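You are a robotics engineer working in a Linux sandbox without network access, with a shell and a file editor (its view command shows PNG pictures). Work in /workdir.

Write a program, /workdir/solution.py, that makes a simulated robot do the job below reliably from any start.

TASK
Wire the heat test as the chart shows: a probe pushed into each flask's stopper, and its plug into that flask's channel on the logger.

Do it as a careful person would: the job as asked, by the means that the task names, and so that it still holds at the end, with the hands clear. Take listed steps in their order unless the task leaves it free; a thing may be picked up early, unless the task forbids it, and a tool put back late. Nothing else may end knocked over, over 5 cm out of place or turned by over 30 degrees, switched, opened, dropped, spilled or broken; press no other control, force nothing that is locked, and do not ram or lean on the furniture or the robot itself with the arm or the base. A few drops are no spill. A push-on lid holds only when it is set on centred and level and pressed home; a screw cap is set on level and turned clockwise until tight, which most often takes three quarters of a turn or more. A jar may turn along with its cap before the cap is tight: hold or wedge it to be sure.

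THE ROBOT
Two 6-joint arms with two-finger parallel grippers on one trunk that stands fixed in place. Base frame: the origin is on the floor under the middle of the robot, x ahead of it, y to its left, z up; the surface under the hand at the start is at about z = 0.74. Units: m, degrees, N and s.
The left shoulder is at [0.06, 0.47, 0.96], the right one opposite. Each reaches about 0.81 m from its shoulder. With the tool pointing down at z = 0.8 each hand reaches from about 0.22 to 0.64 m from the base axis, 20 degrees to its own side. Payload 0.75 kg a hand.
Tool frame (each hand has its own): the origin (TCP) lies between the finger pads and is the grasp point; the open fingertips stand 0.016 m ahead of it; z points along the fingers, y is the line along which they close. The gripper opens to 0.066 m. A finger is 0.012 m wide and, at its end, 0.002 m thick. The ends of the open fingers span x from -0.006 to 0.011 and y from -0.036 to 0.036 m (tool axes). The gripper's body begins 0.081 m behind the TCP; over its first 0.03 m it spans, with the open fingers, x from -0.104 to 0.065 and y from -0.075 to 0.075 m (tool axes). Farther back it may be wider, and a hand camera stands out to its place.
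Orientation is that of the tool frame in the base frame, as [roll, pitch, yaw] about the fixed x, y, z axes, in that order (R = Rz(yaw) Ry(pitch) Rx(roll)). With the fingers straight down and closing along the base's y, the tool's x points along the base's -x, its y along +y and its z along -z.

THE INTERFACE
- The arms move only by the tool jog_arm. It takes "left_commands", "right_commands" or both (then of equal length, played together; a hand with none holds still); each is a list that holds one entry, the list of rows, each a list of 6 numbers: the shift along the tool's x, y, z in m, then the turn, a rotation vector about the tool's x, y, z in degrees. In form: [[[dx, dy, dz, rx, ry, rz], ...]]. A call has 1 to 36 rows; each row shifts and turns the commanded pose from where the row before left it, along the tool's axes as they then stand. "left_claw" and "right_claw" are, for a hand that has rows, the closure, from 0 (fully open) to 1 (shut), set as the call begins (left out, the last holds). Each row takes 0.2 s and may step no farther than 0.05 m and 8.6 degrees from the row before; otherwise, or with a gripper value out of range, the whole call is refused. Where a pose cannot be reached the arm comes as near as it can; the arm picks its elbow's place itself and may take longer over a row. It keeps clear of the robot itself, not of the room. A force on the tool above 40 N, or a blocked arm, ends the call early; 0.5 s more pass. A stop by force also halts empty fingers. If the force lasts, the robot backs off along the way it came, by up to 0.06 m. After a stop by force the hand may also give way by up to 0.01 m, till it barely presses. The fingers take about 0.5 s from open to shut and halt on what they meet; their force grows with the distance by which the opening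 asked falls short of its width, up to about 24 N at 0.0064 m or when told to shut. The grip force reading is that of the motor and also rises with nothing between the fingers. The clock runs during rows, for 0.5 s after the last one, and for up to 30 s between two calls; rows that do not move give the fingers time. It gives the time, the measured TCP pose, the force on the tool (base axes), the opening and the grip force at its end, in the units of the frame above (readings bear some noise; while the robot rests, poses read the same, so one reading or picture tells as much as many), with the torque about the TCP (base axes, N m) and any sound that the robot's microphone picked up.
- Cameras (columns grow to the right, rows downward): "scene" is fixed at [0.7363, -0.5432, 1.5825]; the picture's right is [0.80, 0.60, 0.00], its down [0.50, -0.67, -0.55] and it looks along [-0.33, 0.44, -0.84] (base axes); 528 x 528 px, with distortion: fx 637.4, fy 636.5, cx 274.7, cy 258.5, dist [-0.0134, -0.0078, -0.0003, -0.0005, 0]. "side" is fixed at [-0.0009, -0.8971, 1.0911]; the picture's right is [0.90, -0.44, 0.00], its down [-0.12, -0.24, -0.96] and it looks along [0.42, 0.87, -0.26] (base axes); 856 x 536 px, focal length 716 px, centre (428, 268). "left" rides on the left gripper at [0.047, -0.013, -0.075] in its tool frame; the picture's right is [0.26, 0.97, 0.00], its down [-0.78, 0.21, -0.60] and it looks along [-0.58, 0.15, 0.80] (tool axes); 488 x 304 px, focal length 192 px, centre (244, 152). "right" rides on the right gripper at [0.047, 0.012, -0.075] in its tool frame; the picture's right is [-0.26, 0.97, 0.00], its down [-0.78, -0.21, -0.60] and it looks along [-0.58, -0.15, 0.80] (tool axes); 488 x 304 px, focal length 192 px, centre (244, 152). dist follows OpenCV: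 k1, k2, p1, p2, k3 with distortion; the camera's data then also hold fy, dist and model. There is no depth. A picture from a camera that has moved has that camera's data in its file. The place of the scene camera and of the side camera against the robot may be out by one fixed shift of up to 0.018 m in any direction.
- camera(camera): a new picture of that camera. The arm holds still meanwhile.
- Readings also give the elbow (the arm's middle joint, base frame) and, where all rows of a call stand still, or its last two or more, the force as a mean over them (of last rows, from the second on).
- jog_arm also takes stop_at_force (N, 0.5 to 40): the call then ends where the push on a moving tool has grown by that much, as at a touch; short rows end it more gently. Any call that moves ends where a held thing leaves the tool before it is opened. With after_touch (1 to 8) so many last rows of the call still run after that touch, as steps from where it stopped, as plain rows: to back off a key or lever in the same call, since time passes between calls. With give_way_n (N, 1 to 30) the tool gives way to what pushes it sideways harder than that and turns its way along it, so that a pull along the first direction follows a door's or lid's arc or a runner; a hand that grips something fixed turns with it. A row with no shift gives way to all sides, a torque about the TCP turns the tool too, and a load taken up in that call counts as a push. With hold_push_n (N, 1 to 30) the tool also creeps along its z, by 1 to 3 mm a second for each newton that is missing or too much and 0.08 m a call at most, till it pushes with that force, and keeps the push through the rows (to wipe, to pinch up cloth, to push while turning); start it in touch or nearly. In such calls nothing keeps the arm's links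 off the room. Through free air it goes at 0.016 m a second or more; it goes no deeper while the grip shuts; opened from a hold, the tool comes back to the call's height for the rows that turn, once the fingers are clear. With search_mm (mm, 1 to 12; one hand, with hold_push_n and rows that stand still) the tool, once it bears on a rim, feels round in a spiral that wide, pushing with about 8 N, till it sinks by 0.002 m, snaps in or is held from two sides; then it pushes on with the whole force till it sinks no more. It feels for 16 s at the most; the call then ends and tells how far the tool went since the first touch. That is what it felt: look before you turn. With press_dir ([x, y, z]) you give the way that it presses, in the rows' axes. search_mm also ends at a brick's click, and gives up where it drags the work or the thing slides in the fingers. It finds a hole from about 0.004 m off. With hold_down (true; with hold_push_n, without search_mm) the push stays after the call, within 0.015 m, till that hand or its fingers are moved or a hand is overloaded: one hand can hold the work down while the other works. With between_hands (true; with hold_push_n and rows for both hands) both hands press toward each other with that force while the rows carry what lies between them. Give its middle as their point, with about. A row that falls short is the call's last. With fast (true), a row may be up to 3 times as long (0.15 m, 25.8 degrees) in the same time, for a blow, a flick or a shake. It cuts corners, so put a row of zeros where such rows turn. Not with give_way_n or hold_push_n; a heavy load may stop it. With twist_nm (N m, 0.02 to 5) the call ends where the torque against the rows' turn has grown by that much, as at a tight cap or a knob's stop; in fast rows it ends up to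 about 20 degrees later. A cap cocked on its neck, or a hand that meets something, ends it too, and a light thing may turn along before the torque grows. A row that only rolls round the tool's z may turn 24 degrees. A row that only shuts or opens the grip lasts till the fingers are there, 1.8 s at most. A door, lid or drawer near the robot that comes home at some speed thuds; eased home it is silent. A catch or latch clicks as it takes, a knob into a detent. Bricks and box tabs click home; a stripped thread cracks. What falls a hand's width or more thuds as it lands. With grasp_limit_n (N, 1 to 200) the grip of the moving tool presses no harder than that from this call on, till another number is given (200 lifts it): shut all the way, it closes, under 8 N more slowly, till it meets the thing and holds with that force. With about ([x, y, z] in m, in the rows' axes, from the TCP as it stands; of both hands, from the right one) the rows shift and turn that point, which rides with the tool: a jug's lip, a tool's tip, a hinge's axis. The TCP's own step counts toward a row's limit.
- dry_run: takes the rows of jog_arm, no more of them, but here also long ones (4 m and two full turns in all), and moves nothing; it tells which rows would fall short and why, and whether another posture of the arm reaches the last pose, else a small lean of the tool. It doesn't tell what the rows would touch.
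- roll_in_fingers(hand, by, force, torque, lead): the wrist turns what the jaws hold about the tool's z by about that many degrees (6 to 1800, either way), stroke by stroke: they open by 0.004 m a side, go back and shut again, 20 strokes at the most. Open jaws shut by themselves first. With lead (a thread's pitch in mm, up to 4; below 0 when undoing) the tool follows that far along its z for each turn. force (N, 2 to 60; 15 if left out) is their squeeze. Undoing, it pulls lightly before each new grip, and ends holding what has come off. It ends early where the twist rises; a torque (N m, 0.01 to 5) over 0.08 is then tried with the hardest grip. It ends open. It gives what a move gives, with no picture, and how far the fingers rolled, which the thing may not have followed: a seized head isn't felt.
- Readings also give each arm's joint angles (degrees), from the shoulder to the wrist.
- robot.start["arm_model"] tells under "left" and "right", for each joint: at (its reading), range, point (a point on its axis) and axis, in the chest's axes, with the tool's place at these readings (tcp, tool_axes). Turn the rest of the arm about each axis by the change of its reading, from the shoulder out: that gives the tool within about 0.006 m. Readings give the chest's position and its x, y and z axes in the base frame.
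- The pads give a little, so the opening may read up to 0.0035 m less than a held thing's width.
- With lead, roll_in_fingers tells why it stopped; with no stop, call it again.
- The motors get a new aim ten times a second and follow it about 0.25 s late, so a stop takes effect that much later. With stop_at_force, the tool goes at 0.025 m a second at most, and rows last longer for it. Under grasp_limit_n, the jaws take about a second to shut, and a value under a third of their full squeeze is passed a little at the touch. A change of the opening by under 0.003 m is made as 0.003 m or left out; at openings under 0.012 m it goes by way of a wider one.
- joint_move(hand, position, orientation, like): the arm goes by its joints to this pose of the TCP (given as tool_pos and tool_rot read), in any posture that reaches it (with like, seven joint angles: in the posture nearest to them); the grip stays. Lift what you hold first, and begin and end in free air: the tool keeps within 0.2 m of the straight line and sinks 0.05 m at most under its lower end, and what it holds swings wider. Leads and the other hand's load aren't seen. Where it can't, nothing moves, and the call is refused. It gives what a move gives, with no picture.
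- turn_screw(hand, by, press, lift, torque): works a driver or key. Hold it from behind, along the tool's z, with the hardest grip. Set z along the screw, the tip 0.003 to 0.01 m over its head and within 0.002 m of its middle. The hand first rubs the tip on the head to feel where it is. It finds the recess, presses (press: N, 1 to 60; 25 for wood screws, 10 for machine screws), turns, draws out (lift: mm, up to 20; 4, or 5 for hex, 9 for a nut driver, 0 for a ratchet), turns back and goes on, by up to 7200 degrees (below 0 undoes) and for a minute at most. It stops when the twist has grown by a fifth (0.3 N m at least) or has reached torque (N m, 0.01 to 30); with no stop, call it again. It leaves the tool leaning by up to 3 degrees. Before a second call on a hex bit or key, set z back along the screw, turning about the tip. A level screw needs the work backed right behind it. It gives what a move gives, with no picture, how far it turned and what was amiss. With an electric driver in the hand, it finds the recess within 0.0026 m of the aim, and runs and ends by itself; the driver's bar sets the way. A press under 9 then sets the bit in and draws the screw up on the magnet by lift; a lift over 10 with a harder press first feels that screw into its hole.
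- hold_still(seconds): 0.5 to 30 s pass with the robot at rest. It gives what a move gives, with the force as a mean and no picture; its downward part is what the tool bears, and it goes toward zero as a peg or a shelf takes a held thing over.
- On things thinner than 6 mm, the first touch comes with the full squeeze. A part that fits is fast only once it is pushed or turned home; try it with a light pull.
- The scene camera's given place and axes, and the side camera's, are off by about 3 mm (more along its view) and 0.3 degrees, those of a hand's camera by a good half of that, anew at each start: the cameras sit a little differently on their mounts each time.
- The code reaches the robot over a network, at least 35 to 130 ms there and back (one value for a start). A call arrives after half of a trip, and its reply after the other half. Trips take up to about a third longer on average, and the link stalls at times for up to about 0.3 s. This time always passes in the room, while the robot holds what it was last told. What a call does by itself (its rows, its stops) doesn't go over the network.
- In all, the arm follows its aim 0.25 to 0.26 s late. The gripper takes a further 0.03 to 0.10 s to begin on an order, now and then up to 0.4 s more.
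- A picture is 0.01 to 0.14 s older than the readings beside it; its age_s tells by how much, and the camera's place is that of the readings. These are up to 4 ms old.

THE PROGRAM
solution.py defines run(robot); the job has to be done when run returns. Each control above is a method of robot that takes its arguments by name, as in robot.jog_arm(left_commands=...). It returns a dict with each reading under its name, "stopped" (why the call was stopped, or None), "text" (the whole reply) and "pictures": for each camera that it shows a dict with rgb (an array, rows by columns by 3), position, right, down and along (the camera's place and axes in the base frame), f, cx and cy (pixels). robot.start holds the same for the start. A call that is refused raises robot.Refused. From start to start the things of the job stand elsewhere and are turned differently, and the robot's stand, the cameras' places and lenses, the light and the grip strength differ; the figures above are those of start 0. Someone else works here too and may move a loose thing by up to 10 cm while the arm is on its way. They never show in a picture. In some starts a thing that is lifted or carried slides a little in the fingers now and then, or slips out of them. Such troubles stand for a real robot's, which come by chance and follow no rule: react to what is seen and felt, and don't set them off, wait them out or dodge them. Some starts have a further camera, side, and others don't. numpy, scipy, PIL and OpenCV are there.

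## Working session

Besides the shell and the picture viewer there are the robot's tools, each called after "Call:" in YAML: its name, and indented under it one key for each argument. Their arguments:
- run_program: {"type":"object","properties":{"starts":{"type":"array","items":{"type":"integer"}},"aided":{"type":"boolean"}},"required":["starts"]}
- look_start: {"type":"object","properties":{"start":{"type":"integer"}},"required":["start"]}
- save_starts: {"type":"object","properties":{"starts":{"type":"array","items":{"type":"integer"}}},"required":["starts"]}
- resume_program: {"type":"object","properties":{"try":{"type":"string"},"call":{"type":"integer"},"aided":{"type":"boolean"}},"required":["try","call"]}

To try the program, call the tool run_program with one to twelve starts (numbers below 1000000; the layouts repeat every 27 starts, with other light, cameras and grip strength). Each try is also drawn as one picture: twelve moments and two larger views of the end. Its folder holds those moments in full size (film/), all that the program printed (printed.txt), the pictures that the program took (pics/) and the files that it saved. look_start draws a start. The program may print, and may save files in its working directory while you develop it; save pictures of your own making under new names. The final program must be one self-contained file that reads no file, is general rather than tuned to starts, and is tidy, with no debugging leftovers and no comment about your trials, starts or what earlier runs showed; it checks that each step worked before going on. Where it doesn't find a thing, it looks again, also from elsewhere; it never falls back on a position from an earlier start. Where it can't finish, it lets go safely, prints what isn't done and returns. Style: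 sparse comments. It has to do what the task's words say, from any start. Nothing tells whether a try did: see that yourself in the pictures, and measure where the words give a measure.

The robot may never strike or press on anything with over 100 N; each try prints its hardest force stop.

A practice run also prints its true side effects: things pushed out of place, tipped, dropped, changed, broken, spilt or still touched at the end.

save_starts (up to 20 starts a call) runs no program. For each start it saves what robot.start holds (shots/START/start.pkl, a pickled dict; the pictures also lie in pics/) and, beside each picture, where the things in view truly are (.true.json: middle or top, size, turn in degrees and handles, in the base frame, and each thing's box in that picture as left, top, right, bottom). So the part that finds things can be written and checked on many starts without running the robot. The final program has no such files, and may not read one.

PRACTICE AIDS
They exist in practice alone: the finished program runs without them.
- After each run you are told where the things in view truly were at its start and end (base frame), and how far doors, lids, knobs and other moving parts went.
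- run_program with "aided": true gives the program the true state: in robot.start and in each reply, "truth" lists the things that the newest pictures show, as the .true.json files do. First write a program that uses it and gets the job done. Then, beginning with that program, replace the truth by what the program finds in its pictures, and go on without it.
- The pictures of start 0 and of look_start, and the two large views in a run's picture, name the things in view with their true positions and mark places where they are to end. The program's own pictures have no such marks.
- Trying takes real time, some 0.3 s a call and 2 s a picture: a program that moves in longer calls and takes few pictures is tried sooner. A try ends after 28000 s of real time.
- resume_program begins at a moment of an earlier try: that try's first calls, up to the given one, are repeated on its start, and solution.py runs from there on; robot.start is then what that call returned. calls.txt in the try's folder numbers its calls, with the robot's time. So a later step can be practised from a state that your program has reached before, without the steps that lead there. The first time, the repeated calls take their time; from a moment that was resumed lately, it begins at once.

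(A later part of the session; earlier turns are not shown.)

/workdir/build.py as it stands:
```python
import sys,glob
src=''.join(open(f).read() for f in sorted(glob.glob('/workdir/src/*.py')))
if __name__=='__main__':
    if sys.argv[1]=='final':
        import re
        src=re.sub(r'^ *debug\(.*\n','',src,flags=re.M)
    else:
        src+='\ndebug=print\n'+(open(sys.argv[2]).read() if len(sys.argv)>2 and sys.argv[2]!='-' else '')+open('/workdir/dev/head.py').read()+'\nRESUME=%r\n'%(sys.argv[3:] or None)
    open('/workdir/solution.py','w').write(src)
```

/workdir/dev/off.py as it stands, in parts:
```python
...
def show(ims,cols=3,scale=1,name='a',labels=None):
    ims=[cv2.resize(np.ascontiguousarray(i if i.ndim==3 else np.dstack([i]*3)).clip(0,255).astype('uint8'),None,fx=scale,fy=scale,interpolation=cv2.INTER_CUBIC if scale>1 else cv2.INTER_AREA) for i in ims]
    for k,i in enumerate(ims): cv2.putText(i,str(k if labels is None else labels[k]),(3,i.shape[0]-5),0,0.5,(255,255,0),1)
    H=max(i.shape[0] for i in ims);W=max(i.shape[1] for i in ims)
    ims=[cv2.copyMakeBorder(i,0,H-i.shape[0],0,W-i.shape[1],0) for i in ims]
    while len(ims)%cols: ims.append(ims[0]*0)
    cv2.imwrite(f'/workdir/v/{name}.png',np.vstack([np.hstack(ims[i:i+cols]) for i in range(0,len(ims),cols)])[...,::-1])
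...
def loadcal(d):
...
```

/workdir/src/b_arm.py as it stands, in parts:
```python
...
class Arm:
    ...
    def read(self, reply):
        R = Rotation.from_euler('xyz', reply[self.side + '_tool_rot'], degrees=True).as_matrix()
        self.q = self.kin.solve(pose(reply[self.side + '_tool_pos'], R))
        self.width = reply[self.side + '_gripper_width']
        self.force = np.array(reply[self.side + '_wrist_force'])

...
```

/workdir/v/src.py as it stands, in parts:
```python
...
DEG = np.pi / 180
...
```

Call:
run_program:
  starts: [15]
  aided: true

```text
start 15: the program ran to its end; ended at 310 s after 251 calls; force stops 0; side effects: heat lead probe is still touched; picture: runs/017_start15/film.png
truly, at the start (base frame, m): probe lead middle [0.276, 0.024, 0.743]; temperature probe middle [0.266, 0.368, 0.747], turned 1.0 degrees; logger plug middle [0.28, -0.299, 0.747], turned -179.0 degrees; probe lead middle [0.319, 0.042, 0.743]; temperature probe middle [0.317, 0.374, 0.747], turned 0.0 degrees; logger plug middle [0.317, -0.269, 0.747], turned 180.0 degrees; probe lead middle [0.359, 0.038, 0.743]; temperature probe middle [0.361, 0.382, 0.747], turned -1.0 degrees; logger plug middle [0.353, -0.285, 0.747], turned 179.0 degrees; probe lead middle [0.396, 0.069, 0.743]; temperature probe middle [0.399, 0.401, 0.747], turned -1.0 degrees; logger plug middle [0.389, -0.242, 0.747], turned 179.0 degrees; probe lead middle [0.463, 0.059, 0.743]; temperature probe middle [0.466, 0.403, 0.747], turned -1.0 degrees; logger plug middle [0.453, -0.264, 0.747], turned 179.0 degrees; test flask middle [0.545, 0.152, 0.839], turned -90.0 degrees
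truly, at the end (base frame, m): probe lead middle [0.276, 0.024, 0.743]; temperature probe middle [0.266, 0.368, 0.747], turned 1.0 degrees; logger plug middle [0.28, -0.299, 0.747], turned -179.0 degrees; probe lead middle [0.319, 0.042, 0.743]; temperature probe middle [0.317, 0.374, 0.747], turned 0.0 degrees; logger plug middle [0.317, -0.269, 0.747], turned 180.0 degrees; probe lead middle [0.359, 0.038, 0.743]; temperature probe middle [0.361, 0.382, 0.747], turned -1.0 degrees; logger plug middle [0.353, -0.285, 0.747], turned 179.0 degrees; probe lead middle [0.539, 0.081, 0.879]; temperature probe middle [0.525, 0.158, 1.0], turned -1.0 degrees; logger plug middle [0.532, -0.067, 0.798], turned -86.0 degrees; probe lead middle [0.463, 0.059, 0.743]; temperature probe middle [0.466, 0.403, 0.747], turned -1.0 degrees; logger plug middle [0.453, -0.264, 0.747], turned 179.0 degrees; test flask middle [0.545, 0.152, 0.839], turned -90.0 degrees
```

```bash
cd /workdir; cat runs/017*/out.txt | tail -n +7 | cut -c1-330
```

```text
[c56 p26] table 0.7417606683963849 wiring [[0, 1, 2, 3, 5], [3, 1, 4, 0, 2]] [5, 5]
[c59 p27] refind [ 0.5364 -0.0423  0.    ] 0.2268793020799845 2.697240988542799
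[c61 p28] refind [-0.3287  0.0273  0.    ] -0.31417170738591543 3.1699127874803343
[c64 p28] down [ 0.3714  0.6272 -0.3281]
[c66 p29] width 0.0126
[c68 p30] marks [[-32.5, -0.25], [-0.25, -0.25], [11.5, -0.25]] 6.8 9.9
[c68 p30] hold [-1.1  0.1 -3.2] [-0.4 -0.6] 0.9
[c68 p30] yaw 14.999999999999998 [ 51. -31.  65. -61.  30.  86.] [0.0024]
[c72 p31] spot [ 1.9456  0.7954 -0.    ]
[c74 p32] spot [ 2.376  -0.1201 -0.    ]
[c76 p33] spot [2.1385 0.9634 0.    ]
[c76 p33] marks [[-30.0, 0.75], [2.0, 0.75], [13.5, -0.25]] 7.6 14.8
[c76 p33] hold [ 0.3  0.2 -1.1] [-1.  -1.2] 0.8
[c76 p33] tri [0. 0. 0.]
[c76 p33] H [0.323  0.4614 0.9045]
[c92 p33] (0, 0) [1.6, 0.6, 5.9] [0.5, -0.1, 5.2] [0.2, 0.7, 4.2] [-0.3, 1.0, 3.2] [-0.7, 0.8, 2.4] [0.2, 1.2, 2.2] [0.5, 0.6, 2.3] [0.4, 0.3, 2.2] [0.6, -0.0, 2.5] [0.7, -0.9, 2.1] [0.2, -1.1, 2.1] [1.0, 0.9, 2.3] [-0.5, 0.4, 2.4] [1.1 0.2 1.2]
[c112 p34] (1.5, 0) [1.1, 0.5, 3.4] [0.1, 1.5, 2.5] [2.2, 2.5, 3.0] [4.0, -0.0, 2.6] [2.9, -0.8, 2.2] [2.6, -0.9, 2.3] [1.1, -0.3, 2.5] [0.9, 0.4, 3.1] [0.8, 0.4, 2.8] [0.8, 0.5, 2.4] [1.3, 1.0, 2.5] [2.4, 0.2, 3.0] [1.5, -0.2, 2.3] [ 3.4  3.3 -1. ]
[c131 p35] (-1.5, 0) [-2.4, 1.4, 3.9] [-1.8, 0.7, 2.3] [-1.8, 0.7, 2.3] [-0.8, 1.0, 2.2] [0.4, 1.5, 2.4] [-1.3, 0.9, 2.4] [-3.3, -0.0, 1.1] [-4.0, 0.6, -0.5] [-3.1, 0.7, -1.7] [-2.7, 0.6, -2.1] [-2.1, 0.7, -2.1] [-1.2, 0.5, -2.1] [-1.3, 0.5, -2.1] [-4.1 -1.4  5.3]
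[c152 p36] (0, 1.5) [-0.0, 0.2, 3.2] [-0.1, 0.9, 1.6] [0.2, 1.0, 1.5] [0.2, 1.1, 1.4] [1.3, 1.0, 1.4] [1.3, 1.0, 1.4] [1.3, 1.0, 1.5] [1.0, 1.1, 1.1] [0.1, 0.9, 0.1] [-0.3, 0.5, -0.9] [-0.2, 0.6, -1.4] [-0.0, 0.6, -1.4] [0.7, 0.6, -1.4] [ -9.1 -10.5  10.9]
[c173 p37] (0, -1.5) [-0.7, -2.2, 4.1] [0.9, -0.8, 4.0] [0.4, -0.4, 3.4] [0.5, -0.4, 2.5] [-0.5, -0.6, 0.7] [-0.3, -0.5, 0.4] [0.1, -0.1, 0.2] [0.3, 0.1, -0.4] [0.3, 0.1, -0.4] [-0.2, -0.5, 0.3] [-0.4, -0.7, 0.5] [-0.3, -1.0, 0.7] [-0.2, -1.0, 0.7] [-1.  -0.1  2.3]
[c193 p38] (0, 0) [-1.4, -1.1, 3.4] [0.2, -0.3, 1.3] [0.6, 0.6, -0.6] [0.9, 0.6, -0.7] [0.6, 0.5, -0.9] [0.7, 0.6, -1.0] [0.6, 0.3, -0.6] [0.6, 0.3, -0.5] [0.5, 0.3, -0.6] [0.5, 0.3, -0.6] [-0.0, 0.1, -0.5] [0.0, 0.0, -0.3] [0.0, -0.1, -0.3] [3.4 2.2 3.1]
[c201 p39]    [-14.2 -10.8   2.4] [ 0.2 -0.3  0.2] [1.5 2.5 1.2] []
[c202 p39]    [-14.5 -11.3   1.3] [-0.1  0.   0.2] [-5.  -5.7  3.6] []
[c203 p39]    [-11.6  -9.2   1.2] [-0.1 -0.1  0.3] [-5.  -7.1  7.3] []
[c204 p39]    [-11.   -8.8   1.2] [ 0.4 -0.4 -0.4] [-1.5 -2.2  7.9] []
[c205 p39]    [-11.   -8.9   1.2] [ 0.2 -0.3 -0.1] [0.9 0.  8.7] []
[c206 p39]    [-11.   -8.9   1.1] [-0.3 -0.5  0.4] [ 1.5  0.7 11.4] []
[c207 p39]    [-11.   -8.8   1. ] [ 0.1 -0.4  0.1] [ 2.8  2.7 12.5] []
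[c208 p39]    [-11.1  -8.8   1. ] [ 0.4 -0.4 -0.2] [ 3.7  3.8 11.6] []
[c209 p39]    [-12.1  -9.2   1. ] [0.4 0.1 0.1] [ 5.6  3.2 11.7] []
[c210 p39]    [-12.2  -9.4   0.9] [ 0.4 -0.3 -0.3] [ 5.9  4.4 13.8] []
[c211 p39]    [-12.2  -9.4   0.9] [ 0.1 -0.4 -0.1] [ 2.2  0.7 16.2] []
[c212 p39]    [-12.3  -9.4   0.7] [-0.5 -0.2  0.7] [ 0.8 -0.5 18.4] []
[c213 p39]    [-12.2  -9.4   0.7] [ 0.1 -0.3  0.1] [ 0.8  0.5 20.4] []
[c214 p39]    [-12.2  -9.3   0.7] [ 0.2 -0.3 -0.1] [-0.5 -1.8 21.6] []
[c215 p39]    [-12.2  -9.4   0.7] [ 0.3 -0.2 -0.1] [-0.7 -2.6 22.8] []
[c216 p39]    [-12.2  -9.3   0.6] [-0.2 -0.2  0.4] [-1.2 -2.5 22.7] []
[c217 p39]    [-12.2  -9.3   0.6] [ 0.  -0.1  0.1] [-1.6 -3.1 25.7] []
[c220 p41] relaxed [-11.9  -9.3   1.1] [-0.1 -0.   0.1]
[c233 p47] refind [ 2.1523 -4.3587  0.    ] -4.934723417884925 2.595806307122212
[c235 p48] refind [-0.2595  0.2373  0.    ] 0.19176052181153522 3.1293327514239957
[c239 p48] down [ 0.6204 -0.8162  0.0704]
[c241 p49] width 0.0136
[c243 p50] marks [[-35.75, 1.75], [3.25, 1.75], [52.0, 0.5]] 6.6 8.3
[c243 p50] hold [ 1.7  0.2 -1.5] [ 0. -0.] 0.3
[c243 p50] yaw 0.0 [-44. -57.  72.  47.  45. -63.] [0.0061]
[c247 p51] spot None
[c249 p52] spot [-1.0492 -0.0299 -0.    ]
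[c251 p53] spot None
[c251 p53] marks [[-36.25, -0.25], [1.5, -0.25], [49.5, 0.25]] 7.0 8.3
[c251 p53] hold [-0.5 -0.2  0.4] [0.8 0.6] 0.2
[c251 p53] tri [0. 0. 0.]
[c251 p53] Traceback (most recent call last):
  File "solution.py", line 1095, in run
    try: _run(rec)
         ~~~~^^^^^
  File "solution.py", line 1034, in run
    print('tri',(triangulate(shots,P,size,0.007)-P)*1e3); H=shots[-1].origin+unit(s-shots[-1].origin)*(unit(s-shots[-1].origin)@(P-shots[-1].origin)); print('H',(H-P)*1e3)
                                                                                  ~^~~~~~~~~~~~~~~~~
TypeError: unsupported operand type(s) for -: 'NoneType' and 'float'
[c251 p53] 
```

```bash
cd /workdir && cat > dev/t2.py <<'E'
exec(open('/workdir/dev/off.py').read())
r,arms,shots=loadcal('17')
print([(i,s.call) for i,s in enumerate(shots)][26:])
print([a.calibration/([DEG] * 6 + [1e-3] * 6 + [DEG] * 3) for a in arms],[a.mount[:3,3] for a in arms])
idx=[32,33,34,35,36,37,38,39]
show([shots[i].rgb[30:190,180:310] for i in idx],4,3,labels=idx)
E
python3 dev/t2.py
```

```text
[(26, 58), (27, 60), (28, 64), (29, 67), (30, 71), (31, 73), (32, 75), (33, 92), (34, 112), (35, 131), (36, 152), (37, 173), (38, 193), (39, 217), (40, 219), (41, 221), (42, 223), (43, 225), (44, 227), (45, 232), (46, 234), (47, 239), (48, 242), (49, 246), (50, 248), (51, 250)]
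[array([ 0.3559, -0.1335, -0.3393, -0.4227,  0.9162, -5.6332,  0.0618, -0.1055, -0.3598,  0.0568, -0.5185, -0.0119, -0.094 , -0.0595, -0.0748]), array([ 0.9688, -0.0901, -0.0456, -2.3713, -0.3215, -0.2089, -0.0618,  0.1055,  0.3598,  0.5117, -0.784 ,  0.3474,  0.0124, -0.029 , -0.0346])] [array([ 0.0475, -0.0125, -0.0757]), array([ 0.0459,  0.0123, -0.0757])]
```

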